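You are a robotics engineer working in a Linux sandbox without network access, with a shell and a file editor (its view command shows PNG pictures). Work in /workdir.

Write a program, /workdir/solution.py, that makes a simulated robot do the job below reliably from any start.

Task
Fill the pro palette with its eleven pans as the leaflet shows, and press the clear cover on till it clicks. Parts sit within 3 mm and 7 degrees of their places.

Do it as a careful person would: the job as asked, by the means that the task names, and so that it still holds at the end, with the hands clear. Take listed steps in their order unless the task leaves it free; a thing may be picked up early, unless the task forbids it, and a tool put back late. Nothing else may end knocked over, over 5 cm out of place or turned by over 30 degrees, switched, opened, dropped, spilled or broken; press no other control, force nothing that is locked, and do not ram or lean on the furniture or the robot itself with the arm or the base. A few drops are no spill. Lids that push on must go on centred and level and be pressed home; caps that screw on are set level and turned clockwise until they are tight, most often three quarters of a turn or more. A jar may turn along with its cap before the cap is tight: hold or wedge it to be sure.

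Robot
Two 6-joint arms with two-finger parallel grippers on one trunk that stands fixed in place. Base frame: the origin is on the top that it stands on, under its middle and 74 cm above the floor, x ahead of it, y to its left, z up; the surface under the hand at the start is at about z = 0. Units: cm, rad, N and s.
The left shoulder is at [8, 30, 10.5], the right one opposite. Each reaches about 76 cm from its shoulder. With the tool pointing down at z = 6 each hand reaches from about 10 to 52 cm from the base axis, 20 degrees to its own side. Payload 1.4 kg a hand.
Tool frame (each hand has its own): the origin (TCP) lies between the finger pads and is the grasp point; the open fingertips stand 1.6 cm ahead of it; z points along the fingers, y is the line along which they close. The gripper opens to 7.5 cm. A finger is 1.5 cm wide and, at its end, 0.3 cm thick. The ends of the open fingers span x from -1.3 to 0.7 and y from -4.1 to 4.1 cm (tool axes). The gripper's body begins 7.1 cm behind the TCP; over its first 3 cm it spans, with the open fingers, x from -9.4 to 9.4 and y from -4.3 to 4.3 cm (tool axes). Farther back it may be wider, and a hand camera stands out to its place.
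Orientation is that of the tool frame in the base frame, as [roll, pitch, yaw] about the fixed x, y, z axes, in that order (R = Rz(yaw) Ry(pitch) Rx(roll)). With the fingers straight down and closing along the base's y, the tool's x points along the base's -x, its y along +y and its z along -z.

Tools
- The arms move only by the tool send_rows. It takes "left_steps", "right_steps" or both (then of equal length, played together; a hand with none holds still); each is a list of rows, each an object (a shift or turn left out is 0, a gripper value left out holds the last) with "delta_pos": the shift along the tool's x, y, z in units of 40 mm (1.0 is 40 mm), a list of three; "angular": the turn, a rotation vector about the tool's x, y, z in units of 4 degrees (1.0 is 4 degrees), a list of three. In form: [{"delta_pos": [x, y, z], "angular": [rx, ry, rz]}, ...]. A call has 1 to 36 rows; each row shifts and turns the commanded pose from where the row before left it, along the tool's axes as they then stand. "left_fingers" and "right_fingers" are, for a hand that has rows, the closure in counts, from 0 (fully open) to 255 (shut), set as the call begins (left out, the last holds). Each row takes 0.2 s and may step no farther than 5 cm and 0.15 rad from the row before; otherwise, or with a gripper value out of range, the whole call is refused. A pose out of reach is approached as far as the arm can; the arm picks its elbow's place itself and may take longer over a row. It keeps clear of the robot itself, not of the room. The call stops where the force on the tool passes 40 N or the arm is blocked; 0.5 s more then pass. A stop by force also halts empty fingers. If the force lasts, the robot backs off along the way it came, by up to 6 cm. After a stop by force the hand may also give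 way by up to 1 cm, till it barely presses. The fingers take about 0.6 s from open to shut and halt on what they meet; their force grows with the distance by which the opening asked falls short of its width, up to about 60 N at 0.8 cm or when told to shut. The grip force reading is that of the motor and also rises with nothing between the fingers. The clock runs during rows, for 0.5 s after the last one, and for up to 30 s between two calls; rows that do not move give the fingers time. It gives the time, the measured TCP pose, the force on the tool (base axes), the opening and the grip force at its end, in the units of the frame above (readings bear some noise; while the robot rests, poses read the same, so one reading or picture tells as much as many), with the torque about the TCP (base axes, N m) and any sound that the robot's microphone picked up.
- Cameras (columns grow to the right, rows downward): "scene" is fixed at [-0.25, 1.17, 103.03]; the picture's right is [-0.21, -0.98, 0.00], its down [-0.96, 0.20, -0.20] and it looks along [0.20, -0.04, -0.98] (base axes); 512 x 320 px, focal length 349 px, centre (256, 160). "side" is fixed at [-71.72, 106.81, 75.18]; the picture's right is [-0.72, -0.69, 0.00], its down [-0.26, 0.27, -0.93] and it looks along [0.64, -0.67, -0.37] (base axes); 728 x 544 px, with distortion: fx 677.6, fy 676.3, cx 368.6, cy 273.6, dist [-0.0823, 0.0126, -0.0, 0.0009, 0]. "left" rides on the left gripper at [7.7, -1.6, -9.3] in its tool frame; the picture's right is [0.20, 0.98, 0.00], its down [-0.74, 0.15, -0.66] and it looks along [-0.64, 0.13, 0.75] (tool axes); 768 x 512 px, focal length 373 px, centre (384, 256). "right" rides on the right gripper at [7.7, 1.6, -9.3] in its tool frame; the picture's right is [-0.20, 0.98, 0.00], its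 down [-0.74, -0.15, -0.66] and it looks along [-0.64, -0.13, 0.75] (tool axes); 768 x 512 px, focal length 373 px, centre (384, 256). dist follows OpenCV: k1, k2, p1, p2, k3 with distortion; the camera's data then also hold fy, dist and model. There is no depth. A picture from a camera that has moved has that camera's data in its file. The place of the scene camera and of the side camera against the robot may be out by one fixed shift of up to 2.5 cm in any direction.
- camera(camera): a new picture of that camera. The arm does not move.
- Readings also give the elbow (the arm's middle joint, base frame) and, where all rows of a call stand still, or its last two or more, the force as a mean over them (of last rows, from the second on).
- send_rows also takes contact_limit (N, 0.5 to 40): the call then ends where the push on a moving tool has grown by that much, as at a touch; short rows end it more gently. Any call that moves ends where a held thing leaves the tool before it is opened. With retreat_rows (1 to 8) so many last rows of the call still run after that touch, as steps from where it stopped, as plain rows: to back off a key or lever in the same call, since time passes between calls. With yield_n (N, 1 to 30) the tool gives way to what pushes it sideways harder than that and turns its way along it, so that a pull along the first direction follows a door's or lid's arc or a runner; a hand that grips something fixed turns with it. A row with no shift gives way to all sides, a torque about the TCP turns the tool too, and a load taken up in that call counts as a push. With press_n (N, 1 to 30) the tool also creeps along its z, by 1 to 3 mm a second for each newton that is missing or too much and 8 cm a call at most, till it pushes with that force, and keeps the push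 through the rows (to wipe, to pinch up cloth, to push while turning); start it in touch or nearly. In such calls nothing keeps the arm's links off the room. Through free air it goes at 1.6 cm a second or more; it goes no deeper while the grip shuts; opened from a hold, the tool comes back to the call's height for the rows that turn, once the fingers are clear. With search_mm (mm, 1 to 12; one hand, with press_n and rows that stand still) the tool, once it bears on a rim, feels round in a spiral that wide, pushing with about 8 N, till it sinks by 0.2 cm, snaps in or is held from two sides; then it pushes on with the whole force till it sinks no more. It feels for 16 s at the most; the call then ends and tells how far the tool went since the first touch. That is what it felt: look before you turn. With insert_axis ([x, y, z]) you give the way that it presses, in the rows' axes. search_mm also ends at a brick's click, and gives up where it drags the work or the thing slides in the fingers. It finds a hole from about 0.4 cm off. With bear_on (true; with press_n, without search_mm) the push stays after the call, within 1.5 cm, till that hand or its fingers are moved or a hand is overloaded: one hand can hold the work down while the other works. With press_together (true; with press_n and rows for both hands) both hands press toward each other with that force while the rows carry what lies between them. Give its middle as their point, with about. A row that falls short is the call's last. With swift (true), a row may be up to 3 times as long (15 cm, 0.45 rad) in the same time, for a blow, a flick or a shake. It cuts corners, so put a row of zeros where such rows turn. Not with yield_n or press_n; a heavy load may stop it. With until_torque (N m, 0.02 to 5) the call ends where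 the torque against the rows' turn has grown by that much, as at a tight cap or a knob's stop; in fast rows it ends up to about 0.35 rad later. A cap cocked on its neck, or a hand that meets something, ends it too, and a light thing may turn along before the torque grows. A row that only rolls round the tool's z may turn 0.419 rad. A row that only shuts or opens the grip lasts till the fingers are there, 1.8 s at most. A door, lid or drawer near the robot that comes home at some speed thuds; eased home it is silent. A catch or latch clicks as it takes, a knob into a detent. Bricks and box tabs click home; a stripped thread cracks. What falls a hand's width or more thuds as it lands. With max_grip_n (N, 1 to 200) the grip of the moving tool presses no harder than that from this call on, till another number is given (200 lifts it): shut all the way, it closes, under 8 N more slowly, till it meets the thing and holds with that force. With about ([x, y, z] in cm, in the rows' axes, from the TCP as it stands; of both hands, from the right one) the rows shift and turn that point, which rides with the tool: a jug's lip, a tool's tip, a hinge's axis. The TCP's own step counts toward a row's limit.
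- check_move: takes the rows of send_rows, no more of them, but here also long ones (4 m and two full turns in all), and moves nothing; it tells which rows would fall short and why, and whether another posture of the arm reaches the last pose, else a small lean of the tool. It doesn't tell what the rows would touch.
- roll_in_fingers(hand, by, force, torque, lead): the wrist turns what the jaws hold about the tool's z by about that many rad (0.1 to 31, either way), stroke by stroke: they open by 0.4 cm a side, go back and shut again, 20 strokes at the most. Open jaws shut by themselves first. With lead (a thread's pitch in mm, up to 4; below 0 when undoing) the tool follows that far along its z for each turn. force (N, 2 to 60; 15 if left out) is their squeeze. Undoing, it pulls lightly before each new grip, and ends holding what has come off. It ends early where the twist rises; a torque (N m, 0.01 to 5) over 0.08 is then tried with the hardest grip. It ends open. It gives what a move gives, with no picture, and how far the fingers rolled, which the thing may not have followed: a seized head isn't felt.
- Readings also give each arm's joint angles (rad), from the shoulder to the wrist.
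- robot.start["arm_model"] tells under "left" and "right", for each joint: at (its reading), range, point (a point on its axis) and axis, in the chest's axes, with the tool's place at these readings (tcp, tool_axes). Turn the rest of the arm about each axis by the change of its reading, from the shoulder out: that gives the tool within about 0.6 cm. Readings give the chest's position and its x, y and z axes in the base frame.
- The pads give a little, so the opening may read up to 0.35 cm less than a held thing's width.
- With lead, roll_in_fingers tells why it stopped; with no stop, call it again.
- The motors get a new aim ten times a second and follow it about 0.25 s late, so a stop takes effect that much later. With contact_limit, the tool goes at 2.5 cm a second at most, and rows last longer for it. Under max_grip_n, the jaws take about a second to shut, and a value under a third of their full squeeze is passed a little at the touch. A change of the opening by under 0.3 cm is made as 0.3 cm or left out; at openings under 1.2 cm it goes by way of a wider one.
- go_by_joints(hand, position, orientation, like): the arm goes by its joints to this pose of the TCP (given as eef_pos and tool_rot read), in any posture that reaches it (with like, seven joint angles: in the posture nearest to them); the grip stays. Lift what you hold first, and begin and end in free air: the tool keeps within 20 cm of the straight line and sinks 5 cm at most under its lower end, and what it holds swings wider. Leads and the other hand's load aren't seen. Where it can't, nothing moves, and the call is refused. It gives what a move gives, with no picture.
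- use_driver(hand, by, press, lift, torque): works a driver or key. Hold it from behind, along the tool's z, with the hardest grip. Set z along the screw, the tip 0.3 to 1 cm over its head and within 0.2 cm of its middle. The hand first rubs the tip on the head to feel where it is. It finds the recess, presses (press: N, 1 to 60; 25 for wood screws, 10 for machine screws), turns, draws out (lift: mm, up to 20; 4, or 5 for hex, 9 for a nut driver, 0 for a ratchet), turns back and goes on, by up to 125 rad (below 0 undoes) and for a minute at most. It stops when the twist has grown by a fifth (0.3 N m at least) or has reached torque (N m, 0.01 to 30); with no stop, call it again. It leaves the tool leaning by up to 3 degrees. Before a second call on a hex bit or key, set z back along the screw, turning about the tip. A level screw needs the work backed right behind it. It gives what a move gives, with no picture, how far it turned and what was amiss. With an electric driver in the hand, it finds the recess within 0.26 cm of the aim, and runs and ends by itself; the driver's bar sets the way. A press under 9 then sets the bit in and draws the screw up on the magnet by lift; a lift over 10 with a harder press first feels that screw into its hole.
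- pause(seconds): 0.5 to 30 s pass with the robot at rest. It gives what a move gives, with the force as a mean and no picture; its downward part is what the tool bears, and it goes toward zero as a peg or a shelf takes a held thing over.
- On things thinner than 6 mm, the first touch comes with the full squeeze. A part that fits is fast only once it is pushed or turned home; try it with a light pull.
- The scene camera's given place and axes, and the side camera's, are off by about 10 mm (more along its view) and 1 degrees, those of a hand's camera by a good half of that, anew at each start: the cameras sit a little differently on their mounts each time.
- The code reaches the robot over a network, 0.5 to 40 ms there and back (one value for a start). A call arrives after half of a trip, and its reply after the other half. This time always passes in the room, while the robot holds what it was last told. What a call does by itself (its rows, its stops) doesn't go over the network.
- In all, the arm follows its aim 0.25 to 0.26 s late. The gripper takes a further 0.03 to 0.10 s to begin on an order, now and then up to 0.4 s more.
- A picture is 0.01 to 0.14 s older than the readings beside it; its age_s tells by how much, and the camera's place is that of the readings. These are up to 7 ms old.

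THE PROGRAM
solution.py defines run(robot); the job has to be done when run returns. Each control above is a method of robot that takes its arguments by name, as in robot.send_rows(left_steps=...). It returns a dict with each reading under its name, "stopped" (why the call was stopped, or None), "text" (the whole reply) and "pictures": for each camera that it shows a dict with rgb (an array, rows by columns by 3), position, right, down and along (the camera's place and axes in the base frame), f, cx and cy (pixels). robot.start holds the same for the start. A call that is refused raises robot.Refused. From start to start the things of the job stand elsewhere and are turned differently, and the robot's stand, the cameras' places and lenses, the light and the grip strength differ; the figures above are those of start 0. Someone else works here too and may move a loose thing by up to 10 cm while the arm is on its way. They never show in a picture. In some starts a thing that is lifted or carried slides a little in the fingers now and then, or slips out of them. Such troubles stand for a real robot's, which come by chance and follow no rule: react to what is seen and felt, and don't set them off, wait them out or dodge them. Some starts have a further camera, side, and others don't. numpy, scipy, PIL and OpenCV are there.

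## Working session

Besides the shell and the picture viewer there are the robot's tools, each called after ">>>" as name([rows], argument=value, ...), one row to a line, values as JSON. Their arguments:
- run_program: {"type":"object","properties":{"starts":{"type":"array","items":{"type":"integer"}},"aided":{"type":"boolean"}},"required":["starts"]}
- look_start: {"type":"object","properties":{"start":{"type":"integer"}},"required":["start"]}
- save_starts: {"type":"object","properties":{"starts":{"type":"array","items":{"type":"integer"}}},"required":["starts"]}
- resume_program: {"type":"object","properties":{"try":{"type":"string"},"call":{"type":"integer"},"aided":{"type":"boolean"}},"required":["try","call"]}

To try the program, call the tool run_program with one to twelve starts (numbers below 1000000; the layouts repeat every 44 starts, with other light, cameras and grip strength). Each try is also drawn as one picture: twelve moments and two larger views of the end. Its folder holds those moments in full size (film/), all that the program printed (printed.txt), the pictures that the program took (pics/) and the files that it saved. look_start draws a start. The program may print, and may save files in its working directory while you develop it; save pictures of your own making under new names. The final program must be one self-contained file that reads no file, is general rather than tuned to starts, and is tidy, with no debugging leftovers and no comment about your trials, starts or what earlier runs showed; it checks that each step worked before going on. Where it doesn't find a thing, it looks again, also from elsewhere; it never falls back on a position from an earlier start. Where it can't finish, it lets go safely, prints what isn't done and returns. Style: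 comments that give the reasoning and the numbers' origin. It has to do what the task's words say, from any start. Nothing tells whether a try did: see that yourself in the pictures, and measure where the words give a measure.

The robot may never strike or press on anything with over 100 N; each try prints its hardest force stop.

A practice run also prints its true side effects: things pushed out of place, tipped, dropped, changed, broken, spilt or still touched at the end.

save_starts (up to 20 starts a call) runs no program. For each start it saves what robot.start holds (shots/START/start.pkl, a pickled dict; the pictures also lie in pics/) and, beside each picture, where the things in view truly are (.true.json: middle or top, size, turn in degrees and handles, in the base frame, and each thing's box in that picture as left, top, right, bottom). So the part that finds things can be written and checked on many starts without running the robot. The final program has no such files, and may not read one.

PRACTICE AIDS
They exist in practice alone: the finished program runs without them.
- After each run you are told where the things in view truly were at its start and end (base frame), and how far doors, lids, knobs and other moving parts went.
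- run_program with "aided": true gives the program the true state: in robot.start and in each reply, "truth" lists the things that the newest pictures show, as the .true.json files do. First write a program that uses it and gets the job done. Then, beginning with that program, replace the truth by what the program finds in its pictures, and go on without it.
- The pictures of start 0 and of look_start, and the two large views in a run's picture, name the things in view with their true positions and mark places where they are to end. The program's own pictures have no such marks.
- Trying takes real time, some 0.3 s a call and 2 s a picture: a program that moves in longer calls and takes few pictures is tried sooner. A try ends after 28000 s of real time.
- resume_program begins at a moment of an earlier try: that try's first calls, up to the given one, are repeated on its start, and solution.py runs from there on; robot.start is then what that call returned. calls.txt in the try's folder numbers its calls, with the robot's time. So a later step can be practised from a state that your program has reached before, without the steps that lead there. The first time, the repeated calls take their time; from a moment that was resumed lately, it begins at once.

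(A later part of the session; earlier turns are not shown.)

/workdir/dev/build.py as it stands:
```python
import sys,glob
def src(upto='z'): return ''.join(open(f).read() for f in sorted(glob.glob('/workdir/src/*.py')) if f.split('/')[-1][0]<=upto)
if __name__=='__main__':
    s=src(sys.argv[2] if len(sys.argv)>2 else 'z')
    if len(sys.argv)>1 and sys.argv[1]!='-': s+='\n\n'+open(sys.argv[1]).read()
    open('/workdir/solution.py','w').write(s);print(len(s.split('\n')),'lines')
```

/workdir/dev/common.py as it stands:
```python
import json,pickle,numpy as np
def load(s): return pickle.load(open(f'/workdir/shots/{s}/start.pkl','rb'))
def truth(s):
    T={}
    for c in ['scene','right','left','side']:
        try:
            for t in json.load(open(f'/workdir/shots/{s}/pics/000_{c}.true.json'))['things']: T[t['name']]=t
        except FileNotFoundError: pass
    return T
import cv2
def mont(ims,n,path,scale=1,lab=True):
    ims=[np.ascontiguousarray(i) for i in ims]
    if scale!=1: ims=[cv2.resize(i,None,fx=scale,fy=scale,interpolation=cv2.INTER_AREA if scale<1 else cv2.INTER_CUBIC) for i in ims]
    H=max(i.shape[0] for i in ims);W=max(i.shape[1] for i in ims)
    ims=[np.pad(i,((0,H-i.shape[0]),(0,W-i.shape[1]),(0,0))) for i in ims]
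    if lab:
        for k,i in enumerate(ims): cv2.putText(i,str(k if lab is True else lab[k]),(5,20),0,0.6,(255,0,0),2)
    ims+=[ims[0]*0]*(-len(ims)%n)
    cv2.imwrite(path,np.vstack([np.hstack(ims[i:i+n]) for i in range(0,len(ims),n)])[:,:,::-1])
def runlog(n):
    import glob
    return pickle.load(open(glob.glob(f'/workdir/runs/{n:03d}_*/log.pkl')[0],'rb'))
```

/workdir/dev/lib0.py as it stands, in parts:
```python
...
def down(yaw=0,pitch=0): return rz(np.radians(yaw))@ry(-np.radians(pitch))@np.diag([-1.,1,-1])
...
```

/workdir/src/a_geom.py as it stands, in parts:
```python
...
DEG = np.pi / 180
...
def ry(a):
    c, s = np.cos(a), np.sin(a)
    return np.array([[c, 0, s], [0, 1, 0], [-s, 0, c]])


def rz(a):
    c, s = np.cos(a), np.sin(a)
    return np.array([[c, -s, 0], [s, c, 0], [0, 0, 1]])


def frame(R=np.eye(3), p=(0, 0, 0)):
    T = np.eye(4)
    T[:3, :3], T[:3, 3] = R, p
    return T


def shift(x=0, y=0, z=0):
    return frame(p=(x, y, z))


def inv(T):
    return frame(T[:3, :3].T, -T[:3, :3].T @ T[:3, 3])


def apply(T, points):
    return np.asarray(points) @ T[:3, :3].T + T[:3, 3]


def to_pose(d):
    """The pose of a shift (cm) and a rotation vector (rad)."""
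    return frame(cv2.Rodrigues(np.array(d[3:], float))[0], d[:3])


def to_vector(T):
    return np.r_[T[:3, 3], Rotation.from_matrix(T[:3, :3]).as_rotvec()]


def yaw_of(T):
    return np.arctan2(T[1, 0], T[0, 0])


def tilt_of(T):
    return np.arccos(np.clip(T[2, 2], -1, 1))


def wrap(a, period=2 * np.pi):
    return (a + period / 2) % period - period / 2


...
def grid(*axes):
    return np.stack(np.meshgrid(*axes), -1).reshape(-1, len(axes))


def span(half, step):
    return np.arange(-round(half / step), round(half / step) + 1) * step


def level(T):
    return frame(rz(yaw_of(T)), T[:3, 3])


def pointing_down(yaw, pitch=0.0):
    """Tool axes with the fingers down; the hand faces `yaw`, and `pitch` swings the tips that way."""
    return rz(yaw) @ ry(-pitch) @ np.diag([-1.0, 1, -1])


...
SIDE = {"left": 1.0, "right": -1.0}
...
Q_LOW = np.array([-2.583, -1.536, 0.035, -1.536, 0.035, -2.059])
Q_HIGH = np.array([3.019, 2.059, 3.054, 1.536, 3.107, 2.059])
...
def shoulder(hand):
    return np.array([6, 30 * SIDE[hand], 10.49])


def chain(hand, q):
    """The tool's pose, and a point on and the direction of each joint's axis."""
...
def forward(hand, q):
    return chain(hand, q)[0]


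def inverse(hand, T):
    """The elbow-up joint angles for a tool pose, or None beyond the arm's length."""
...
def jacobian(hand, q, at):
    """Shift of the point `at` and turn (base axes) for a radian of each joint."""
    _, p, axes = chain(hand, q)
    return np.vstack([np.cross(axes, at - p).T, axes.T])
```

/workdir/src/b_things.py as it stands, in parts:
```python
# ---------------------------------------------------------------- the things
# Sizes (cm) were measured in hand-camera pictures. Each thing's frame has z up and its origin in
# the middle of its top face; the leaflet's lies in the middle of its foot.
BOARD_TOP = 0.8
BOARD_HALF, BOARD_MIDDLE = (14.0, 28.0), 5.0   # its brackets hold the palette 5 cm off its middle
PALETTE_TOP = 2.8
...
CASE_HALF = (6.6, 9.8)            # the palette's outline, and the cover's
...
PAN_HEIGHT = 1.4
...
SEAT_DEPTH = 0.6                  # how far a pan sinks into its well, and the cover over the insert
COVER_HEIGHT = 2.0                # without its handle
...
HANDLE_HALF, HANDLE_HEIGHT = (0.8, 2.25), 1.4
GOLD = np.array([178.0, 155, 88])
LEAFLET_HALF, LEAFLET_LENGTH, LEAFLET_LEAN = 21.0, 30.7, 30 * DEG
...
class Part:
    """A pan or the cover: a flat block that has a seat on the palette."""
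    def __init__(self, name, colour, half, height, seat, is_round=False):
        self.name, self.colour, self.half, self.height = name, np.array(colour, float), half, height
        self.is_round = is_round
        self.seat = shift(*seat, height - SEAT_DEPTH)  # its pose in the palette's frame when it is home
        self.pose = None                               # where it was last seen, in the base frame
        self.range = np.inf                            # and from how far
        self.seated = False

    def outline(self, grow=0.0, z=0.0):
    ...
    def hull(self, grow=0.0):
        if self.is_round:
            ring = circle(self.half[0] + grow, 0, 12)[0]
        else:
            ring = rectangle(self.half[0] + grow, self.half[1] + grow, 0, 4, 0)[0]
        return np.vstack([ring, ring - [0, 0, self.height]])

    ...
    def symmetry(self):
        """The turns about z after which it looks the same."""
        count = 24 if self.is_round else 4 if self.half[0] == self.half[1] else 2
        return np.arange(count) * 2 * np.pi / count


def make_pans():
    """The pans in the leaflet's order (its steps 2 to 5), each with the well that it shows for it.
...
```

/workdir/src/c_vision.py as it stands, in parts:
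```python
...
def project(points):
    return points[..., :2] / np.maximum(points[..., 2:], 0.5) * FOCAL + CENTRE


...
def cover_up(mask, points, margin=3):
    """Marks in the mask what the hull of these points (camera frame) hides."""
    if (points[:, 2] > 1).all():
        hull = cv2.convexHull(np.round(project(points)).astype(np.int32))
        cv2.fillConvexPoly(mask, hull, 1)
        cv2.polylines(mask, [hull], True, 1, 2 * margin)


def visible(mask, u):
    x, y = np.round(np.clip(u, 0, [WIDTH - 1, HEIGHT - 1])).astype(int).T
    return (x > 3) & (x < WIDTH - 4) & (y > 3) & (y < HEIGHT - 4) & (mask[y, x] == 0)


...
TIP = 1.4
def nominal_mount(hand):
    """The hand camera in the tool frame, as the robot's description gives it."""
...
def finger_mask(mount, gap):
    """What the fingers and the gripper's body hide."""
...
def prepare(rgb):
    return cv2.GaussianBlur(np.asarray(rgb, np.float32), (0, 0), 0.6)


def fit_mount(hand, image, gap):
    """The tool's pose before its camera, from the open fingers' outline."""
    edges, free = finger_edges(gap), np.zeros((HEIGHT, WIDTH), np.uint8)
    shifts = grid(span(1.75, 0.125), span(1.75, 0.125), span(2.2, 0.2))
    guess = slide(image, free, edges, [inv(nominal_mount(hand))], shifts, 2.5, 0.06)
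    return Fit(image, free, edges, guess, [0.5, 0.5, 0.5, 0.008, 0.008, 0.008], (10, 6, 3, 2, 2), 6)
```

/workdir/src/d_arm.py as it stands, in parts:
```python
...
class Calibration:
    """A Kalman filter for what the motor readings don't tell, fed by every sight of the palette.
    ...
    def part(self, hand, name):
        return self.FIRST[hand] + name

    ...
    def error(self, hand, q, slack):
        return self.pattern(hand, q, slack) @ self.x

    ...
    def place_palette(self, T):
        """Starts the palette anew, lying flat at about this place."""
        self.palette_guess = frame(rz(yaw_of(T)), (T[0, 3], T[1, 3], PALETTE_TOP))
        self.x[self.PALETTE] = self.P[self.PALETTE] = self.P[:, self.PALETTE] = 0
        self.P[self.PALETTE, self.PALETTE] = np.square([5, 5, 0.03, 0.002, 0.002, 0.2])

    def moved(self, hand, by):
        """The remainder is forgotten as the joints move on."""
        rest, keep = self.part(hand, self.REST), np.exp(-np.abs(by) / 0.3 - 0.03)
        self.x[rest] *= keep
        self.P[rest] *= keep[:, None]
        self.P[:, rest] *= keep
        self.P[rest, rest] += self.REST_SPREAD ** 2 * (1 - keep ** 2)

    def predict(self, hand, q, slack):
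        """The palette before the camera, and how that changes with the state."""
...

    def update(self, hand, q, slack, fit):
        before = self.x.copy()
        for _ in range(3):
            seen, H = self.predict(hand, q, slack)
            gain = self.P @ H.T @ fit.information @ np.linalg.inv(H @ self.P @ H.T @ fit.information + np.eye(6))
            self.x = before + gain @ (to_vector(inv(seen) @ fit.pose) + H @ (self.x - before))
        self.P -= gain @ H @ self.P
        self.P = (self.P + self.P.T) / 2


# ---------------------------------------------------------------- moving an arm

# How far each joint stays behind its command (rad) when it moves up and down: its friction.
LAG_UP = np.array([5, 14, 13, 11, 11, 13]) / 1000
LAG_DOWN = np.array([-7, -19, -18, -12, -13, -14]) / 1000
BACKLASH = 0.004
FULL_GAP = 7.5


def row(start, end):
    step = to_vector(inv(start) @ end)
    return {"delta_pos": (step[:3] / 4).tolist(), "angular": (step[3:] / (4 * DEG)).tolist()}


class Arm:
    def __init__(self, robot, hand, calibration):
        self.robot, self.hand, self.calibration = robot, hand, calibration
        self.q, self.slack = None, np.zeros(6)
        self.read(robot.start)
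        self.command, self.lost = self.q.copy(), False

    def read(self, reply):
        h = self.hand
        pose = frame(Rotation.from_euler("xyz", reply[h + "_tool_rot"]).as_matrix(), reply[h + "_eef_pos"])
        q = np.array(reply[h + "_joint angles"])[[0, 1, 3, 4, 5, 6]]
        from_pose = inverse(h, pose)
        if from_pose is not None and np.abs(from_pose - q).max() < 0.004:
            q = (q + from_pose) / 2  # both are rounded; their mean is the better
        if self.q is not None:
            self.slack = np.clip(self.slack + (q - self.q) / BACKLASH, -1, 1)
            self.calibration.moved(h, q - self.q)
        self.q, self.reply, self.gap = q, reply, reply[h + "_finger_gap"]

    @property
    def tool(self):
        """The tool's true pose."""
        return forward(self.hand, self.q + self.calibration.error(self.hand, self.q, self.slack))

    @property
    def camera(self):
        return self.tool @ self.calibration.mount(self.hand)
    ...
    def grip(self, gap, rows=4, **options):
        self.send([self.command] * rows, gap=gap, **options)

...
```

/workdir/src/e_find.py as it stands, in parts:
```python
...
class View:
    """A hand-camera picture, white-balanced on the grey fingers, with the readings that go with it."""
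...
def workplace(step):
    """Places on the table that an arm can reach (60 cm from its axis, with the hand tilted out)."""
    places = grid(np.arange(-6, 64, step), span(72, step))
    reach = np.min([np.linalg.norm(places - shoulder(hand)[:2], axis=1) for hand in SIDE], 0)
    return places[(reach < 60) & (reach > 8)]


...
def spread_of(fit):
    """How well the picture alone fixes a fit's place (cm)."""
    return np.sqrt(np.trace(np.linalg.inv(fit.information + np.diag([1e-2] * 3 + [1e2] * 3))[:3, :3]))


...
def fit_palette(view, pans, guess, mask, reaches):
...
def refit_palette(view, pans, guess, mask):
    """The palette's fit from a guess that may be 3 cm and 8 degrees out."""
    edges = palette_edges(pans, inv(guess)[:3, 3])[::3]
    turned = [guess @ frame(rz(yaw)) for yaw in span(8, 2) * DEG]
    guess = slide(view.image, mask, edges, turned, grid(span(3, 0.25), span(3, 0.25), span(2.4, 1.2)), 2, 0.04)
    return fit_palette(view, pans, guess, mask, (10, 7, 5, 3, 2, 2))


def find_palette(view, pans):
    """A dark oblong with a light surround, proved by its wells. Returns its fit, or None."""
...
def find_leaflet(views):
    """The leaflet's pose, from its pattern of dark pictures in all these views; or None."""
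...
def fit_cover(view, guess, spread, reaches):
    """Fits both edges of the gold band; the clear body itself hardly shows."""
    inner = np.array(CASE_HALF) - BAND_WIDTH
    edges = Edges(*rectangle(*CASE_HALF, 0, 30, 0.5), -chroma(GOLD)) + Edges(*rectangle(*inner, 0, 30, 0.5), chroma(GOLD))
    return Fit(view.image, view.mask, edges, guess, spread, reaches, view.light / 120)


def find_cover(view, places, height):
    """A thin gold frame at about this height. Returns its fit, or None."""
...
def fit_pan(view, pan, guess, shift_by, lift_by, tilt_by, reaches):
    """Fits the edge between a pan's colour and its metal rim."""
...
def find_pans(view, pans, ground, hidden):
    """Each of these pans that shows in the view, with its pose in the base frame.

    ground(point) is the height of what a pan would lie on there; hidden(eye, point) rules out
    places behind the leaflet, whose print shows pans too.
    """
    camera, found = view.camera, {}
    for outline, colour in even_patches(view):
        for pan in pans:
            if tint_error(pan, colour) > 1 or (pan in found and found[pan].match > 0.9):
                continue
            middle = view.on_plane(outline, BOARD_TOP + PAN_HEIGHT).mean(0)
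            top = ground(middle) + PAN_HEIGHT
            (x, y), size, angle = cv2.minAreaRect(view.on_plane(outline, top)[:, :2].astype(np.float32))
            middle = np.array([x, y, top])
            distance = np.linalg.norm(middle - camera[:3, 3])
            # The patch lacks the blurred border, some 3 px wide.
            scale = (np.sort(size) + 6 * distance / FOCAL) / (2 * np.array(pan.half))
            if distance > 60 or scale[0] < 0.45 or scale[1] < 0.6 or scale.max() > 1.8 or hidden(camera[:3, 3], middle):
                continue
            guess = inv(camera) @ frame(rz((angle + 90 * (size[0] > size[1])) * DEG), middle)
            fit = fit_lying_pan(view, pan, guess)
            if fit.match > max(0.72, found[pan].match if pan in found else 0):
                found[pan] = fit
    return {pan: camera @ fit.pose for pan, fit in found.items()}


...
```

```bash
cd /workdir && python - <<'EOF'
s=open('src/d_arm.py').read()
head=s.split("# ---------------------------------------------------------------- moving an arm")[0]
head=head.replace('''    def moved(self, hand, by):''','''    def loosen_palette(self, by):
        """The palette may have been pushed this far (cm) over the board."""
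        self.P[self.PALETTE, self.PALETTE] += np.square([by, by, 0, 0, 0, by / 10])

    def moved(self, hand, by):''')
head=head.replace('''    def update(self, hand, q, slack, fit):''','''    def surprise(self, hand, q, slack, fit):
        """How many standard deviations a fit lies from what was expected."""
        seen, H = self.predict(hand, q, slack)
        miss = to_vector(inv(seen) @ fit.pose)
        return np.sqrt(abs(miss @ fit.information @ np.linalg.solve(H @ self.P @ H.T @ fit.information + np.eye(6), miss)))

    def update(self, hand, q, slack, fit):''')
open('src/d_arm.py','w').write(head+'''# ---------------------------------------------------------------- moving an arm

# How far each joint stays behind its command (rad) when it moves down and up: its friction.
LAG = np.array([[-7, -19, -18, -12, -13, -14], [5, 14, 13, 11, 11, 13]]) / 1000
BACKLASH = 0.004
FULL_GAP = 7.5


class Setback(Exception):
    """A step didn't work out; it is tried again in another way."""


def row(start, end):
    step = to_vector(inv(start) @ end)
    return {"delta_pos": (step[:3] / 4).tolist(), "angular": (step[3:] / (4 * DEG)).tolist()}


def pieces(start, end, length, turn):
    """Into how many pieces of at most this length and turn the way between two poses falls."""
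    step = to_vector(inv(start) @ end)
    return int(max(np.linalg.norm(step[:3]) / length, np.linalg.norm(step[3:]) / turn)) + 1


class Arm:
    """One arm. `q` and `command` are in the motors' terms; all else is where the arm truly is."""

    def __init__(self, robot, hand, calibration):
        self.robot, self.hand, self.calibration = robot, hand, calibration
        self.q, self.slack, self.lag = None, np.zeros(6), LAG.copy()
        self.held, self.hold = None, None  # what the fingers hold, and its pose in the tool frame
        self.read(robot.start)
        self.command = None

    def read(self, reply):
        h = self.hand
        pose = frame(Rotation.from_euler("xyz", reply[h + "_tool_rot"]).as_matrix(), reply[h + "_eef_pos"])
        q = np.array(reply[h + "_joint angles"])[[0, 1, 3, 4, 5, 6]]
        from_pose = inverse(h, pose)
        if from_pose is not None and np.abs(from_pose - q).max() < 0.004:
            q = (q + from_pose) / 2  # both are rounded; their mean is the better
        if self.q is not None:
            self.slack = np.clip(self.slack + (q - self.q) / BACKLASH, -1, 1)
            self.calibration.moved(h, q - self.q)
        self.q, self.text, self.gap = q, reply["text"], reply[h + "_finger_gap"]

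    @property
    def joints(self):
        return self.q + self.calibration.error(self.hand, self.q, self.slack)

    @property
    def tool(self):
        return forward(self.hand, self.joints)

    def reading(self, joints):
        return joints - self.calibration.error(self.hand, joints, np.zeros(6))

    def solve(self, T, margin=0.05):
        """The joint angles for a tool pose; None near a joint's end or with the elbow almost straight."""
        joints = inverse(self.hand, T)
        if joints is None or joints[2] < 0.45 + 3 * margin:
            return None
        reading = self.reading(joints)
        return joints if (reading > Q_LOW + margin).all() and (reading < Q_HIGH - margin).all() else None

    def resync(self):
        """Rows count from the commanded pose. Where that isn't known, it is set to the present one."""
        if self.command is None:
            self.command, T = self.q.copy(), forward(self.hand, self.q)
            try:
                self.read(self.robot.go_by_joints(hand=self.hand, position=T[:3, 3].tolist(), like=np.insert(self.q, 2, 0).tolist(),
                                                  orientation=Rotation.from_matrix(T[:3, :3]).as_euler("xyz").tolist()))
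            except self.robot.Refused:
                pass  # the present pose is then the best guess, and the lags that are learnt take up the rest

    def send(self, commands, gap=None, **options):
        """Sends joint commands as rows, cut to the length that a row may have."""
        h, path = self.hand, [self.command]
        if gap is not None:
            options[h + "_fingers"] = int(np.clip(round(255 * (1 - gap / FULL_GAP)), 0, 255))
        for command in commands:
            count = pieces(forward(h, path[-1]), forward(h, command), 4.5, 0.135)
            path += list(np.linspace(path[-1], command, count + 1)[1:])
        for first in range(0, len(path) - 1, 36):
            poses = [forward(h, q) for q in path[first:first + 37]]
            reply = self.robot.send_rows(**{h + "_steps": [row(a, b) for a, b in zip(poses, poses[1:])]}, **options)
            self.read(reply)
            trouble = reply["stopped"] or ("out of reach" in self.text and "a row was out of reach")
            if "commanded pose is now the measured one" in self.text:
                self.command = self.q.copy()
            elif trouble or "press_n" in options:
                self.command = None
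            else:
                self.command = path[first + len(poses) - 1]
            if trouble and "press_n" not in options:
                raise Setback(f"the {h} arm stopped: {trouble}")

    def follow(self, path, free=True, settle=3, **options):
        """Runs through these joint angles, each command leading its joint by the friction's lag.

        In free air the lag that is left at the end is learnt, so a repeated move comes closer.
        """
        self.resync()
        commands, command, at, slack, way = [], self.command, self.q, self.slack, np.zeros(6)
        backlash = self.calibration.x[self.calibration.part(self.hand, Calibration.BACKLASH)]
        for goal in map(self.reading, path):
            ahead = goal - backlash * slack - at
            moves = np.abs(ahead) > 0.0012
            way, slack = np.where(moves, np.sign(ahead), way), np.where(moves, np.sign(ahead), slack)
            at = np.where(moves, goal - backlash * slack, at)
            command = np.where(moves, at + np.where(way > 0, self.lag[1], self.lag[0]), command)
            commands.append(command)
        self.send(commands + commands[-1:] * settle, **options)
        if free and settle:
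            for j in np.flatnonzero(way):
                k = int(way[j] > 0)
                self.lag[k, j] += 0.8 * (np.clip(command[j] - self.q[j], LAG[k, j] - 0.012, LAG[k, j] + 0.012) - self.lag[k, j])

    def straight(self, start, end, step=2.5, margin=0.0):
        """The joint angles along a straight move of the tool, or None if a part is out of reach."""
        count, d = pieces(start, end, step, 0.08), to_vector(inv(start) @ end)
        path = [self.solve(start @ to_pose(d * k / count), margin) for k in range(1, count + 1)]
        return None if any(joints is None for joints in path) else path

    def line(self, T, step=2.5, **options):
        path = self.straight(self.tool, T, step, -0.02)
        if path is None:
            raise Setback(f"a straight move is out of the {self.hand} arm's reach")
        self.follow(path, **options)

    def stay(self, rows, **options):
        """Rows that stand still, while the fingers move or the tool presses."""
        self.resync()
        self.send([self.command] * rows, **options)
''')
EOF
cat > /workdir/src/f_plan.py <<'EOF'


# ---------------------------------------------------------------- keeping clear of things
# An arm and what it holds are a set of balls (x, y, z, radius), sized from the tool's description
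# and the side camera's picture. Everything else is a block with rounded upright edges.

TRAVEL_HEIGHT = 5.2  # of fingertips and held things: 1 cm over the cover's handle, the highest thing that lies about


@functools.cache
def hand_balls(hand, gap):
    slices = ((1.3, 0.15, 0.17, (0.42, 0, -0.42)), (0.95, 0.18, 0.2, (0.4, -0.15, -0.7)), (0.6, 0.21, 0.22, (0.37, -0.35, -1.05)),
              (-0.4, 0.3, 0.32, (0.3, -0.8, -1.9)), (-1.5, 0.42, 0.45, (0.2, -1.3, -2.8)),
              (-3.2, 0.8, 0.85, (-0.1, -2.1, -4.1)), (-5.3, 1.2, 1.3, (-0.6, -3.3, -6)))
    fingers = [[x, s * (y + gap / 2), z, radius] for s in (1, -1) for z, y, radius, xs in slices for x in xs]
    body = [[x, y, -8, 1.9] for x in (-7.8, -4.4, -1) for y in (-3.2, 0, 3.2)] + [[-4.4, 0, z, 3.3] for z in (-11, -14, -17)]
    camera = [[8.3, -1.6 * SIDE[hand], -10, 2.1], [4.5, -SIDE[hand], -11, 1.3], [1, 0, -12, 1.3]]
    return np.array(fingers + body + camera)


def tool_balls(hand, gap, held=None, hold=None):
    balls = hand_balls(hand, round(gap, 1))
    if held is None:
        return balls
    points = apply(hold, held.hull())
    return np.vstack([balls, np.c_[points, np.full(len(points), 0.01)]])


def arm_balls(hand, joints, in_tool):
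    """The balls of the hand and forearm, and those of the upper arm."""
    tool, p, axes = chain(hand, joints)
    wrist = [[*(p[4] + SIDE[hand] * d * axes[4]), 3.8] for d in (4, 7)] + [[*p[3], 3.6], [*(p[3] + p[4]) / 2, 3.3]]
    forearm = [[*(p[3] + t * (p[2] - p[3]) + [0, 0, 3 * t]), 3.6 + t] for t in (0.2, 0.4, 0.6, 0.8, 1)]
    upper = [[*(p[1] + t * (p[2] - p[1])), 3.6] for t in (0, 0.15, 0.3, 0.45, 0.6, 0.75)]
    return np.vstack([np.c_[apply(tool, in_tool[:, :3]), in_tool[:, 3]], wrist, forearm]), np.array(upper)


def block(top, half, height, radius=0.0, margin=0.0):
    """An obstacle that hangs `height` under the pose `top`; `margin` is to be kept from it."""
    return inv(top @ shift(z=-height / 2)), np.array([half[0] - radius, half[1] - radius, height / 2, radius, margin])


def blocks_of(part, margin=0.0):
    blocks = [block(part.pose, part.half, part.height, part.half[0] * part.is_round, margin)]
    if part.is_cover:
        blocks.append(block(part.pose @ shift(z=HANDLE_HEIGHT), HANDLE_HALF, HANDLE_HEIGHT, 0, margin))
    return blocks


def floor(height):
    return block(shift(z=height), (300, 300), 50)


def robot_blocks():
    """The scene camera's post (foot, collar and leaning pole) and the arms' plates and pedestals."""
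    blocks = [block(shift(z=5), (5.2, 5.2), 5, 5.2, 0.4), block(shift(z=10), (3.8, 3.8), 5, 3.8, 1),
              block(shift(z=8) @ frame(ry(-0.32)) @ shift(z=45), (2.2, 2.2), 45, 2.2, 1)]
    for hand in SIDE:
        x, y, _ = shoulder(hand)
        blocks += [block(shift(x, y, 12), (4, 4), 12, 4, 1.2), block(shift(x - 1, y, 0.8), (4, 9.5), 0.8)]
    return blocks


def distances(points, blocks):
    """From each point to each block, less the block's margin."""
    poses, sizes = (np.array(column) for column in zip(*blocks))
    out = np.abs(np.einsum("bij,pj->pbi", poses[:, :3, :3], points) + poses[:, :3, 3]) - sizes[:, :3]
    level_, upright = out[..., :2], out[..., 2]
    level_ = np.linalg.norm(np.maximum(level_, 0), axis=2) + np.minimum(level_.max(2), 0) - sizes[:, 3]
    return np.hypot(np.maximum(level_, 0), np.maximum(upright, 0)) + np.minimum(np.maximum(level_, upright), 0) - sizes[:, 4]


class Room:
    """What one arm, with these balls in its tool frame, has to keep clear of."""

    def __init__(self, arm, in_tool, blocks, other_arm):
        self.arm, self.in_tool, self.blocks, self.other_arm = arm, in_tool, blocks, other_arm

    def clearance(self, joints):
        balls, upper = arm_balls(self.arm.hand, joints, self.in_tool)
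        between = lambda a, b: (np.linalg.norm(a[:, None, :3] - b[:, :3], axis=2) - a[:, 3:] - b[:, 3]).min()
        return min((distances(balls[:, :3], self.blocks) - balls[:, 3:]).min(),
                   between(balls[:len(self.in_tool)], upper) - 1, between(np.vstack([balls, upper]), self.other_arm) - 2)

    def leg(self, a, b):
        """A way that is straight in the joints, but with the tool's height changing evenly."""
        hand = self.arm.hand
        start, end = forward(hand, a), forward(hand, b)
        count = int(max(np.linalg.norm(jacobian(hand, q, T[:3, 3])[:3] @ (b - a)) for q, T in ((a, start), (b, end))) / 2.6)
        count, path = max(count, int(np.abs(b - a).max() / 0.09), pieces(start, end, 2.6, 0.09)), []
        for t in np.arange(1, count) / count:
            T = forward(hand, a + t * (b - a))
            T[2, 3] = start[2, 3] + t * (end[2, 3] - start[2, 3])
            joints = self.arm.solve(T, 0.0)
            path.append(a + t * (b - a) if joints is None else joints)
        return path + [b]

    def route(self, goal):
        """The shortest clear way from where the arm is, by up to three of some handy poses; or None."""
        hand, nodes = self.arm.hand, [self.arm.joints, goal]
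        for end in nodes[:2]:
            T, swing = forward(hand, end), -SIDE[hand] * end[0]
            poses = [shift(z=rise) @ T for rise in (2, 6)]
            for radius, z, roll in itertools.product((22, 31), (9, 13), {0, *(round(SIDE[hand] * q[5], 1) for q in nodes[:2])}):
                poses.append(around(hand, swing, radius, z, roll))
            nodes += [joints for joints in map(self.arm.solve, poses) if joints is not None]
        # The arm cuts corners by up to 1 cm; less is accepted only where an end itself has less.
        room = [min(self.clearance(joints), 1.0) for joints in nodes]
        length = np.linalg.norm((np.array(nodes)[:, None] - np.array(nodes)) * [3, 3, 3, 1, 1, 0.6], axis=2) + 0.1

        @functools.cache
        def clear(i, j):
            path = self.leg(nodes[i], nodes[j])
            return path if all(self.clearance(joints) > min(room[i], room[j]) - 0.2 for joints in path) else None

        roomy = [i for i in range(2, len(nodes)) if room[i] >= min(max(room[:2]), 0.6)]
        ways = [list(zip((0, *via), (*via, 1))) for count in range(4) for via in itertools.permutations(roomy, count)]
        for way in sorted(ways, key=lambda way: sum(length[leg] for leg in way)):
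            if all(clear(*leg) for leg in way):
                return [joints for leg in way for joints in clear(*leg) + [nodes[leg[1]]]]
        return None


def around(hand, swing, radius, z, roll=0.0, pitch=0.0):
    """A tool pose given round the arm's own axis."""
    x, y, _ = shoulder(hand)
    return frame(pointing_down(swing + roll, pitch), (x + radius * np.cos(swing), y + radius * np.sin(swing), z))


def radius_of(hand, T):
    return np.linalg.norm(T[:2, 3] - shoulder(hand)[:2])


# ---------------------------------------------------------------- ways to grip a part

class Grip:
    """`hold` is the part's pose in the tool frame, `width` what lies between the pads, `gap` their
    opening on the way down; `cost` is what speaks against this grip."""

    def __init__(self, yaw, pitch, tip_height, width, spare, cost):
        # Pitched, a corner of the fingertip (0.55 cm from its middle) reaches lowest.
        tip = frame(pointing_down(yaw, pitch), (0, 0, tip_height + 0.55 * abs(np.sin(pitch))))
        self.hold = inv(tip @ shift(z=-TIP))
        self.yaw, self.pitch, self.width, self.gap, self.cost = yaw, pitch, width, min(width + 2 * spare, FULL_GAP), cost


def grips_of(part):
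    if part.is_cover:  # by the handle, best lengthwise, as the pads then leave it least play
        return [Grip(k * np.pi / 2, pitch * DEG, 0.3, 2 * HANDLE_HALF[1 - k % 2], 0.9, k % 2 + abs(pitch) / 10)
                for k in range(4) for pitch in (0, 10, -10, 20)]
    # A seated pan stands out by 0.8 cm: the fingertips may reach down 0.65 cm of that.
    yaws = np.arange(24) * np.pi / 12 if part.is_round else np.arange(4) * np.pi / 2
    return [Grip(yaw, pitch * DEG, -depth, 2 * part.half[1 - round(yaw / (np.pi / 2)) % 2], spare, cost + (pitch / 20) ** 2)
            for yaw in yaws for pitch in (0, 8, -8, 15, -15, 22, -22, 29, 36)
            for depth, spare, cost in ((0.65, 0.8, 0), (0.65, 0.4, 0.5), (0.45, 0.25, 2))]
EOF
```

```text
(no output)
```

```bash
cd /workdir && python - <<'EOF'
s=open('src/b_things.py').read()
s=s.replace('''        self.is_round = is_round
''','''        self.is_round, self.is_cover = is_round, name == "cover"
''')
s=s.replace('''        self.range = np.inf                            # and from how far
        self.seated = False
''','''        self.doubt = np.inf                            # and how far that may be out
        self.seated = False

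    def note(self, pose, doubt):
        """Takes a new sighting, turned as nearly like the last one as its symmetry allows."""
        if self.is_round:
            pose = pose @ frame(rz(-yaw_of(pose)))
        elif self.pose is not None:
            pose = max((pose @ frame(rz(turn)) for turn in self.symmetry), key=lambda T: T[:3, 0] @ self.pose[:3, 0])
        self.pose, self.doubt = level(pose) if tilt_of(pose) < 2.5 * DEG else pose, doubt
''')
open('src/b_things.py','w').write(s)
s=open('src/e_find.py').read()
s=s.replace("    return {pan: camera @ fit.pose for pan, fit in found.items()}","    return found")
s=s.replace("Each of these pans that shows in the view, with its pose in the base frame.","Each of these pans that shows in the view, with its fit.")
open('src/e_find.py','w').write(s)
s=open('src/d_arm.py').read()
s=s.replace('''        self.read(robot.start)
        self.command = None
''','''        self.command, self.clicked = None, False
        self.read(robot.start)
''')
s=s.replace('''reply["text"], reply[h + "_finger_gap"]
''','''reply["text"], reply[h + "_finger_gap"]
        self.clicked |= any("heard" in line and ("snap" in line or "click" in line) for line in self.text.splitlines())
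''')
open('src/d_arm.py','w').write(s)
EOF
cat > /workdir/src/g_scene.py <<'EOF'


# ---------------------------------------------------------------- what is known of the table

class Scene:
    """Where everything was last seen, and what that means for the arms."""

    def __init__(self, calibration):
        self.calibration = calibration
        self.pans = make_pans()
        self.cover = Part("cover", GOLD, CASE_HALF, COVER_HEIGHT, (0, 0))
        self.leaflet = None

    @property
    def parts(self):
        return self.pans + [self.cover]

    @property
    def has_palette(self):
        return self.calibration.palette_guess is not None

    def seat_of(self, part):
        return self.calibration.palette @ part.seat

    def tall_blocks(self):
        if self.leaflet is None:  # till it is found, nothing goes farther ahead than the fingers stood at the start
            return robot_blocks() + [block(shift(72, 0, 14), (26, 100), 14)] + [block(shift(77, 0, 30), (26, 100), 16)]
        sheet = self.leaflet @ frame(ry(LEAFLET_LEAN)) @ shift(2, 0, LEAFLET_LENGTH)
        return robot_blocks() + [block(sheet, (2, LEAFLET_HALF + 0.3), LEAFLET_LENGTH, 0, 0.5)]

    def ground_blocks(self):
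        palette = level(self.calibration.palette)
        return [floor(0), block(palette @ shift(BOARD_MIDDLE, 0, BOARD_TOP - PALETTE_TOP), BOARD_HALF, 3),
                block(palette @ shift(z=-0.05), CASE_HALF, 3),
                block(palette @ shift(z=1.4 - PALETTE_TOP), np.add(CASE_HALF, 0.9), 3)]  # its brackets, 1.4 cm high

    def part_blocks(self, but):
        for part in self.parts:
            if part.seated:
                part.pose = self.seat_of(part)
        return [b for part in self.parts if part is not but and part.pose is not None for b in blocks_of(part)]

    def ground(self, point):
        """The height of what a thing would lie on there."""
        x, y, _ = apply(inv(self.calibration.palette), point)
        if abs(x) < CASE_HALF[0] and abs(y) < CASE_HALF[1]:
            return PALETTE_TOP
        return BOARD_TOP if abs(x - BOARD_MIDDLE) < BOARD_HALF[0] and abs(y) < BOARD_HALF[1] else 0.0

    def hidden(self, eye, points):
        """Whether the leaflet stands between the eye and a point."""
        if self.leaflet is None:
            return np.asarray(points)[..., 0] > 44
        back = inv(self.leaflet @ frame(ry(LEAFLET_LEAN)))
        eye, points = apply(back, eye), apply(back, points)
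        crossing = eye + (points - eye) * (eye[0] / np.minimum(eye[0] - points[..., :1], -1e-6))
        return (points[..., 0] > 0) & (np.abs(crossing[..., 1]) < LEAFLET_HALF + 0.5)

    def sight(self, camera, mask, points):
        """How well a camera there would show each point: 1 up to 28 cm away, 0 from 55 cm on."""
        P = apply(inv(camera), points)
        shown = (P[:, 2] > 3) & visible(mask, project(P)) & ~self.hidden(camera[:3, 3], points)
        return shown * np.clip((55 - np.linalg.norm(P, axis=1)) / 27, 0, 1)

    def see_palette(self, view, mask, afresh=False):
        """Fits the palette, if it shows, and lets the calibration learn from it."""
        calibration, state = self.calibration, (view.hand, view.q, view.slack)
        good = lambda fit: fit is not None and fit.match > 0.65 and fit.seen > 120
        fit = None
        if self.has_palette:
            guess = calibration.predict(*state)[0]
            fit = fit_palette(view, self.pans, guess, mask, (7, 4, 2, 2))
            if fit.seen > 200 and fit.match < 0.75:
                fit = max(fit, refit_palette(view, self.pans, guess, mask), key=lambda fit: fit.match)
        if afresh and not good(fit):
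            fit = find_palette(view, self.pans)
        if not good(fit):
            return False
        if not self.has_palette:
            calibration.place_palette(view.camera @ fit.pose)
        if calibration.surprise(*state, fit) > 7:
            if fit.match < 0.8 or fit.seen < 200:
                return False
            calibration.loosen_palette(1.0)
        calibration.update(*state, fit)
        return True

    def see_parts(self, view, parts):
        """Notes where these parts lie, if the view shows them better than before or elsewhere."""
        camera = view.camera
        fits = find_pans(view, [part for part in parts if not part.is_cover], self.ground, self.hidden)
        if self.cover in parts:
            fit = None
            if self.cover.pose is not None:
                fit = fit_cover(view, inv(camera) @ self.cover.pose, [1, 1, 0.6, 0.06, 0.06, 0.08], (16, 12, 8, 5, 3, 2, 2))
            if fit is None or (fit.seen > 100 and fit.match < 0.65):
                fit = find_cover(view, workplace(1.2), BOARD_TOP + COVER_HEIGHT)
            if fit is not None and fit.match > 0.65 and fit.seen > 100:
                fits[self.cover] = fit
        for part, fit in fits.items():
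            pose, doubt = camera @ fit.pose, 0.02 * np.linalg.norm(fit.pose[:3, 3]) + spread_of(fit)
            moved = (part.pose is not None and np.linalg.norm((pose - part.pose)[:3, 3]) > doubt + part.doubt + 1
                     and self.sight(camera, view.mask, part.pose[None, :3, 3])[0] > 0.5)
            if doubt < part.doubt or moved:
                part.note(pose, doubt)

    def misfit(self, part, pose):
        """How far a part at this pose is from home: sideways, upward, tilted, turned."""
        off = inv(self.seat_of(part)) @ pose
        foot = apply(off, [0, 0, -part.height])
        turn = 0.0 if part.is_round else wrap(yaw_of(off), part.symmetry[1])
        return np.hypot(foot[0], foot[1]), off[2, 3], tilt_of(off), abs(turn)

    def is_home(self, view, part):
        """Whether the view shows the part in its seat. Off it, a pan is 0.6 cm higher or leans by 6 degrees and more."""
        guess = inv(view.camera) @ self.seat_of(part)
        if part.is_cover:
            fit = fit_cover(view, guess, [0.3, 0.3, 0.3, 0.03, 0.03, 0.03], (8, 5, 3, 2, 2))
        else:
            fit = fit_pan(view, part, guess, 0.08, 0.3, 0.1, (7, 4, 2, 2))
        aside, above, tilt, turn = self.misfit(part, view.camera @ fit.pose)
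        return fit.match > 0.7 and aside < 0.25 and abs(above) < 0.2 and tilt < (2 if part.is_cover else 5) * DEG and turn < 5 * DEG
EOF
cat > /workdir/src/h_job.py <<'EOF'


# ---------------------------------------------------------------- the job

GRIP_FORCE = 40    # N; holds a pan against the seating push, and is well within what its metal takes
RELAY_COST = 6     # against the other costs: putting a pan down on the way beats seating it at a stretch
RELEASE = 0.35     # each finger opens this far; 1 cm lies between neighbouring pans, and a finger takes 0.4


def strain(arm, T):
    """What speaks against working at T: far out the arm sags and sticks more, and the wrist's roll has ends."""
    joints = arm.solve(T)
    if joints is None:
        return np.inf
    radius = radius_of(arm.hand, T)
    return (max(radius - 36, 20 - radius, 0) / 8) ** 2 + 0.3 * joints[5] ** 2


class Job:
    def __init__(self, robot):
        self.robot, self.calibration = robot, Calibration()
        self.scene = Scene(self.calibration)
        self.arms = [Arm(robot, hand, self.calibration) for hand in SIDE]
        self.parked = set()
        self.survey = []   # the views taken to get a first idea of the table
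        self.tried = []    # (part, hand, tool axes) of grips that didn't work out

    # ------------------------------------------------------------ getting about

    def other(self, arm):
        return self.arms[arm is self.arms[0]]

    def room(self, arm, in_tool, blocks):
        other = self.other(arm)
        joints = other.solve(self.rest_pose(other)) if other not in self.parked and arm not in self.parked else None
        balls = arm_balls(other.hand, other.joints if joints is None else joints, tool_balls(other.hand, FULL_GAP))
        return Room(arm, in_tool, self.scene.tall_blocks() + blocks, np.vstack(balls))

    def rest_pose(self, arm):
        return around(arm.hand, 20 * DEG * SIDE[arm.hand], 23, 13)

    def travel(self, arm, T, gap=None):
        """Takes the tool to T over everything that lies on the table, with the other arm out of the way."""
        if self.other(arm) not in self.parked:
            self.park(self.other(arm))
        self.parked.discard(arm)
        self.go(arm, T, gap)

    def park(self, arm):
        self.go(arm, self.rest_pose(arm))
        self.parked.add(arm)

    def go(self, arm, T, gap=None):
        in_tool = tool_balls(arm.hand, max(arm.gap, gap or 0), arm.held, arm.hold)
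        low = [floor(TRAVEL_HEIGHT - 1)] + (self.scene.part_blocks(arm.held) if self.scene.has_palette else [])
        other = self.other(arm)
        room = Room(arm, in_tool, self.scene.tall_blocks() + low, np.vstack(arm_balls(other.hand, other.joints, tool_balls(other.hand, other.gap))))
        goal = arm.solve(T, 0.0)
        path = None if goal is None or room.clearance(goal) < -0.2 else room.route(goal)
        if path is None:
            raise Setback(f"there is no clear way for the {arm.hand} arm")
        arm.follow(path, gap=gap)

    def lifted(self, arm, T, hold=None, part=None):
        """T, raised till the fingertips and the held part are at travel height, and by 2.5 cm at least."""
        balls = tool_balls(arm.hand, 3, part, hold)
        return shift(z=max(TRAVEL_HEIGHT + 0.1 - (apply(T, balls[:, :3])[:, 2] - balls[:, 3]).min(), 2.5)) @ T

    def rise(self, arm):
        """Straight up out of the work, first slowly."""
        start = arm.tool
        top = self.lifted(arm, start, arm.hold, arm.held)
        path = (arm.straight(start, shift(z=1.2) @ start, 0.4, -0.04) or []) + (arm.straight(shift(z=1.2) @ start, top, 1.2, -0.04) or [])
        if not path:
            raise Setback(f"the {arm.hand} arm can't rise from there")
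        arm.follow(path)

    def effort(self, arm, T, gap, part, top):
        """What speaks against the way from `top` down to T; infinite if it isn't clear or in reach."""
        path = [arm.solve(T + t * (top - T)) for t in (0, 0.12, 0.3, 0.6, 1)]
        if any(joints is None for joints in path):
            return np.inf
        room = self.room(arm, tool_balls(arm.hand, gap), self.scene.ground_blocks() + self.scene.part_blocks(part))
        clearance = min(map(room.clearance, path))
        return np.inf if clearance < 0 else strain(arm, T) + 4 * max(0.4 - clearance, 0)

    # ------------------------------------------------------------ looking

    def look(self, arm, afresh=False):
        view = View(arm, self.robot.camera(camera=arm.hand)["pictures"][arm.hand]["rgb"])
        mask = view.mask.copy()
        if arm.held is not None:
            self.see_hold(arm, view)
            if not arm.held.is_cover:
                cover_up(mask, apply(inv(self.calibration.mount(arm.hand)) @ arm.hold, arm.held.hull(0.15)))
        view.shows_palette = self.scene.see_palette(view, mask, afresh)
        return view

    def see_hold(self, arm, view):
        """Measures how the part sits in the fingers; it may have slid or pivoted since."""
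        part, mount = arm.held, self.calibration.mount(arm.hand)

        def fit_from(hold):
            if part.is_cover:
                return fit_cover(view, inv(mount) @ hold, [0.3, 0.3, 0.3, 0.06, 0.06, 0.06], (14, 8, 5, 3, 2, 2))
            return fit_pan(view, part, inv(mount) @ hold, 0.3, 0.3, 0.12, (10, 6, 3, 2, 2))

        fit = fit_from(arm.hold)
        if fit.match < 0.85:
            pivots = (0, 0.06, -0.06, 0.15, -0.15) if part.is_cover else (0, 0.3, -0.3, 0.6, -0.6)
            guesses = [shift(x, 0, TIP + z) @ frame(ry(pivot)) @ shift(z=-TIP) @ arm.hold
                       for x in (0, 0.5, -0.5) for z in (0, 0.4, -0.4) for pivot in pivots]
            fit = max([fit] + [fit_from(guess) for guess in guesses], key=lambda fit: fit.match)
            fit = max(fit_from(mount @ fit.pose), fit, key=lambda fit: round(fit.match, 1))
        if fit.match < 0.6:
            raise Setback(f"the {part.name} doesn't show in the fingers")
        arm.hold = mount @ fit.pose

    def loose_parts(self):
        return [part for part in self.scene.parts if not part.seated and all(part is not arm.held for arm in self.arms)]

    @functools.cached_property
    def lookouts(self):
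        """(arm, tool pose, camera pose, mask) from which to look over the table with shut fingers."""
        found = []
        for arm in self.arms:
            mount = self.calibration.mount(arm.hand)
            mask = cv2.dilate(finger_mask(mount, 0), np.ones((41, 41), np.uint8))
            mask[:20] = mask[:, :25] = mask[:, -25:] = 1
            for inward, radius, roll, (z, pitch) in itertools.product(
                    range(-45, 80, 15), (20, 26, 33, 40), (0, 50, -50, 100, -100), ((13, 0), (15, 14), (9, -10))):
                T = around(arm.hand, -SIDE[arm.hand] * inward * DEG, radius, z, roll * DEG, pitch * DEG)
                if abs(T[1, 3]) < 48 and arm.solve(T, 0.12) is not None:
                    found.append((arm, T, T @ mount, mask))
        return found

    def look_from_best(self, worth, afresh=False):
        """Goes to the best lookout that can be reached, as worth(arm, T, camera, mask) has it, and looks."""
        ranked = sorted(((worth(*lookout), i) for i, lookout in enumerate(self.lookouts)), reverse=True)
        tries = 0
        for value, i in ranked:
            arm, T, _, _ = self.lookouts[i]
            if value <= 0 or tries == 4:
                break
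            if self.room(arm, tool_balls(arm.hand, FULL_GAP), []).clearance(inverse(arm.hand, T)) > 1.5:
                try:
                    self.travel(arm, T, gap=0)
                    return self.look(arm, afresh)
                except Setback:
                    tries += 1
        return None

    def views_round(self, centre, spread, count, earlier=(), afresh=False):
        """Yields views, each showing as much as it can of what the ones before it haven't, near `centre` first."""
        places = np.c_[workplace(2.5), np.full(len(workplace(2.5)), BOARD_TOP + PAN_HEIGHT)]
        chance = np.exp(-0.5 * (np.linalg.norm(places[:, :2] - centre[:2], axis=1) / spread) ** 2) + 1e-3
        for view in earlier:
            chance *= 1 - 0.9 * self.scene.sight(view.camera, view.mask, places)
        for _ in range(count):
            view = self.look_from_best(lambda arm, T, camera, mask: (0.7 if arm in self.parked else 1)
                                       * chance @ self.scene.sight(camera, mask, places), afresh)
            if view is None:
                return
            chance *= 1 - 0.9 * self.scene.sight(view.camera, view.mask, places)
            yield view

    def palette_sight(self, camera, mask):
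        """How well a camera there would show the palette's wells."""
        wells = np.array([self.scene.seat_of(pan)[:3, 3] for pan in self.scene.pans])
        return self.scene.sight(camera, mask, wells)

    def calibrate(self, arm, count):
        """Looks at the palette from where the filter is least sure of how it will appear."""
        def worth(other, T, camera, mask):
            sight = self.palette_sight(camera, mask) if other is arm and not any(T is S for S in used) else [0]
            if np.min(sight) == 0:
                return 0
            seen, H = self.calibration.predict(arm.hand, inverse(arm.hand, T), np.zeros(6))
            noise = np.square([0.03] * 3 + [0.002] * 3) * (np.linalg.norm(seen[:3, 3]) / 22) ** 4
            return np.linalg.slogdet(H @ self.calibration.P @ H.T / noise + np.eye(6))[1]

        used, good = [], 0
        for _ in range(count + 3):
            view = self.look_from_best(worth, afresh=True)
            if view is None:
                break
            self.survey.append(view)
            used.append(min((T for other, T, _, _ in self.lookouts if other is arm), key=lambda T: np.linalg.norm(to_vector(inv(T) @ arm.tool) * [1, 1, 1, 9, 9, 9])))
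            good += view.shows_palette
            if good == count:
                break

    def find_mounts(self):
        """Each camera's seat on its hand, from the open fingers in its picture."""
        for arm in self.arms:
            rgb = self.robot.start["pictures"][arm.hand]["rgb"]
            fit = fit_mount(arm.hand, prepare(rgb), arm.gap)
            self.calibration.mounts[arm.hand] = inv(fit.pose)
            self.survey.append(View(arm, rgb))

    def get_bearings(self):
        scene = self.scene
        self.find_mounts()
        for view in self.views_round(np.array([28.0, 0]), 20, 16, afresh=True):
            self.survey.append(view)
            if scene.has_palette:
                break
        else:
            raise Setback("the palette wasn't found")
        palette = self.calibration.palette
        for arm, count in zip(sorted(self.arms, key=lambda arm: radius_of(arm.hand, palette)), (4, 3)):
            self.calibrate(arm, count)
        scene.leaflet = find_leaflet(self.survey)[0]
        for view in self.survey:
            scene.see_parts(view, scene.parts)
        if any(part.pose is None for part in scene.parts):
            for view in self.views_round(palette[:3, 3], 28, 16, self.survey):
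                scene.see_parts(view, scene.parts)
                if all(part.pose is not None for part in scene.parts):
                    break

    def find_again(self, part):
        """Searches for a part, first round where it last was."""
        centre = (self.calibration.palette if part.pose is None else part.pose)[:3, 3]
        spread = 28 if part.pose is None else 8
        part.pose, part.doubt = None, np.inf
        for view in self.views_round(centre, spread, 14):
            self.scene.see_parts(view, self.loose_parts())
            if part.pose is not None:
                return
        raise Setback(f"the {part.name} wasn't found")

    # ------------------------------------------------------------ picking up

    def seatings(self, arm, part, hold):
        """(strain, turn) of each way to turn the part in its seat that is in reach, best first."""
        seat = self.scene.seat_of(part)
        found = [(strain(arm, seat @ frame(rz(turn)) @ inv(hold)), turn) for turn in part.symmetry]
        return sorted(option for option in found if option[0] < np.inf)

    def best_seating(self, arm, part, hold, width):
        """(effort, turn) of the best of them that leaves the fingers room."""
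        best = (np.inf, 0.0)
        for least, turn in self.seatings(arm, part, hold):
            if least >= best[0]:
                break
            T = self.scene.seat_of(part) @ frame(rz(turn)) @ inv(hold)
            best = min(best, (self.effort(arm, T, width + 2 * RELEASE, part, self.lifted(arm, T, hold, part)), turn))
        return best

    def above(self, arm, part, grip):
        """Where the way down to a grip begins: out along the part's own axis, at travel height."""
        T = part.pose @ inv(grip.hold)
        height = (self.lifted(arm, T) - T)[2, 3]
        return frame(p=part.pose[:3, 2] * height / part.pose[2, 2]) @ T

    def choose_grip(self, part):
        """(arm, grip, direct): the best way to take the part, and whether that hand can seat it as it is."""
        @functools.cache
        def seat_cost(arm, kind, exact):
            grip = kinds[kind]
            cost = self.best_seating(arm, part, grip.hold, grip.width) if exact else min(self.seatings(arm, part, grip.hold), default=[np.inf])
            return 1.5 * cost[0] + (grip.pitch / (12 * DEG)) ** 2

        options, kinds = [], {}
        for arm, grip in itertools.product(self.arms, grips_of(part)):
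            T = part.pose @ inv(grip.hold)
            cost = grip.cost + 4 * sum(p is part and a is arm and np.trace(R.T @ T[:3, :3]) > 2.9 for p, a, R in self.tried)
            least = cost + strain(arm, T)
            if least < np.inf:
                kind = (grip.pitch, grip.width, round(grip.hold[2, 3], 2))
                kinds.setdefault(kind, grip)
                options.append((least + min(seat_cost(arm, kind, False), RELAY_COST), cost, arm, grip, kind))
        best = (np.inf, None)
        for least, cost, arm, grip, kind in sorted(options, key=lambda option: option[0]):
            if least >= best[0] - 0.8:
                break
            cost += self.effort(arm, part.pose @ inv(grip.hold), grip.gap, part, self.above(arm, part, grip))
            if cost < best[0]:
                onward = seat_cost(arm, kind, True)
                if cost + min(onward, RELAY_COST) < best[0]:
                    best = (cost + min(onward, RELAY_COST), (arm, grip, onward < RELAY_COST))
        if best[1] is None:
            raise Setback(f"the {part.name} can't be gripped where it lies")
        return best[1]

    def pick(self, part):
        """Returns the arm that holds the part, lifted, and whether it is to seat it itself."""
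        for _ in range(5):
            if part.doubt == np.inf:
                self.find_again(part)
            arm, grip, direct = self.choose_grip(part)
            self.attempt = (part, arm, (part.pose @ inv(grip.hold))[:3, :3])
            self.travel(arm, self.above(arm, part, grip), grip.gap)
            expected, part.doubt = part.pose, np.inf
            self.scene.see_parts(self.look(arm), self.loose_parts())
            T, top = part.pose @ inv(grip.hold), self.above(arm, part, grip)
            if part.doubt < np.inf and pieces(expected, part.pose, 1.5, 0.25) == 1 and self.effort(arm, T, grip.gap, part, top) < np.inf:
                break
        else:
            raise Setback(f"the {part.name} wasn't where it had been seen")
        near = part.pose @ shift(z=2.0 if part.is_cover else 1.2) @ inv(grip.hold)
        arm.line(near, 1.0)
        arm.line(T, 0.4, free=False)
        off = lambda: (inv(T) @ arm.tool)[:3, 3]
        if np.linalg.norm(off()) > 0.12:
            arm.line(T + (T - arm.tool) * [0, 0, 0, 0.7], 0.4, free=False)
        if np.linalg.norm(off()) > 0.4:
            raise Setback(f"the fingers didn't get down beside the {part.name}")
        hold = inv(arm.tool) @ part.pose
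        hold[1, 3] = 0  # the fingers centre it
        arm.stay(6, gap=0, max_grip_n=GRIP_FORCE)
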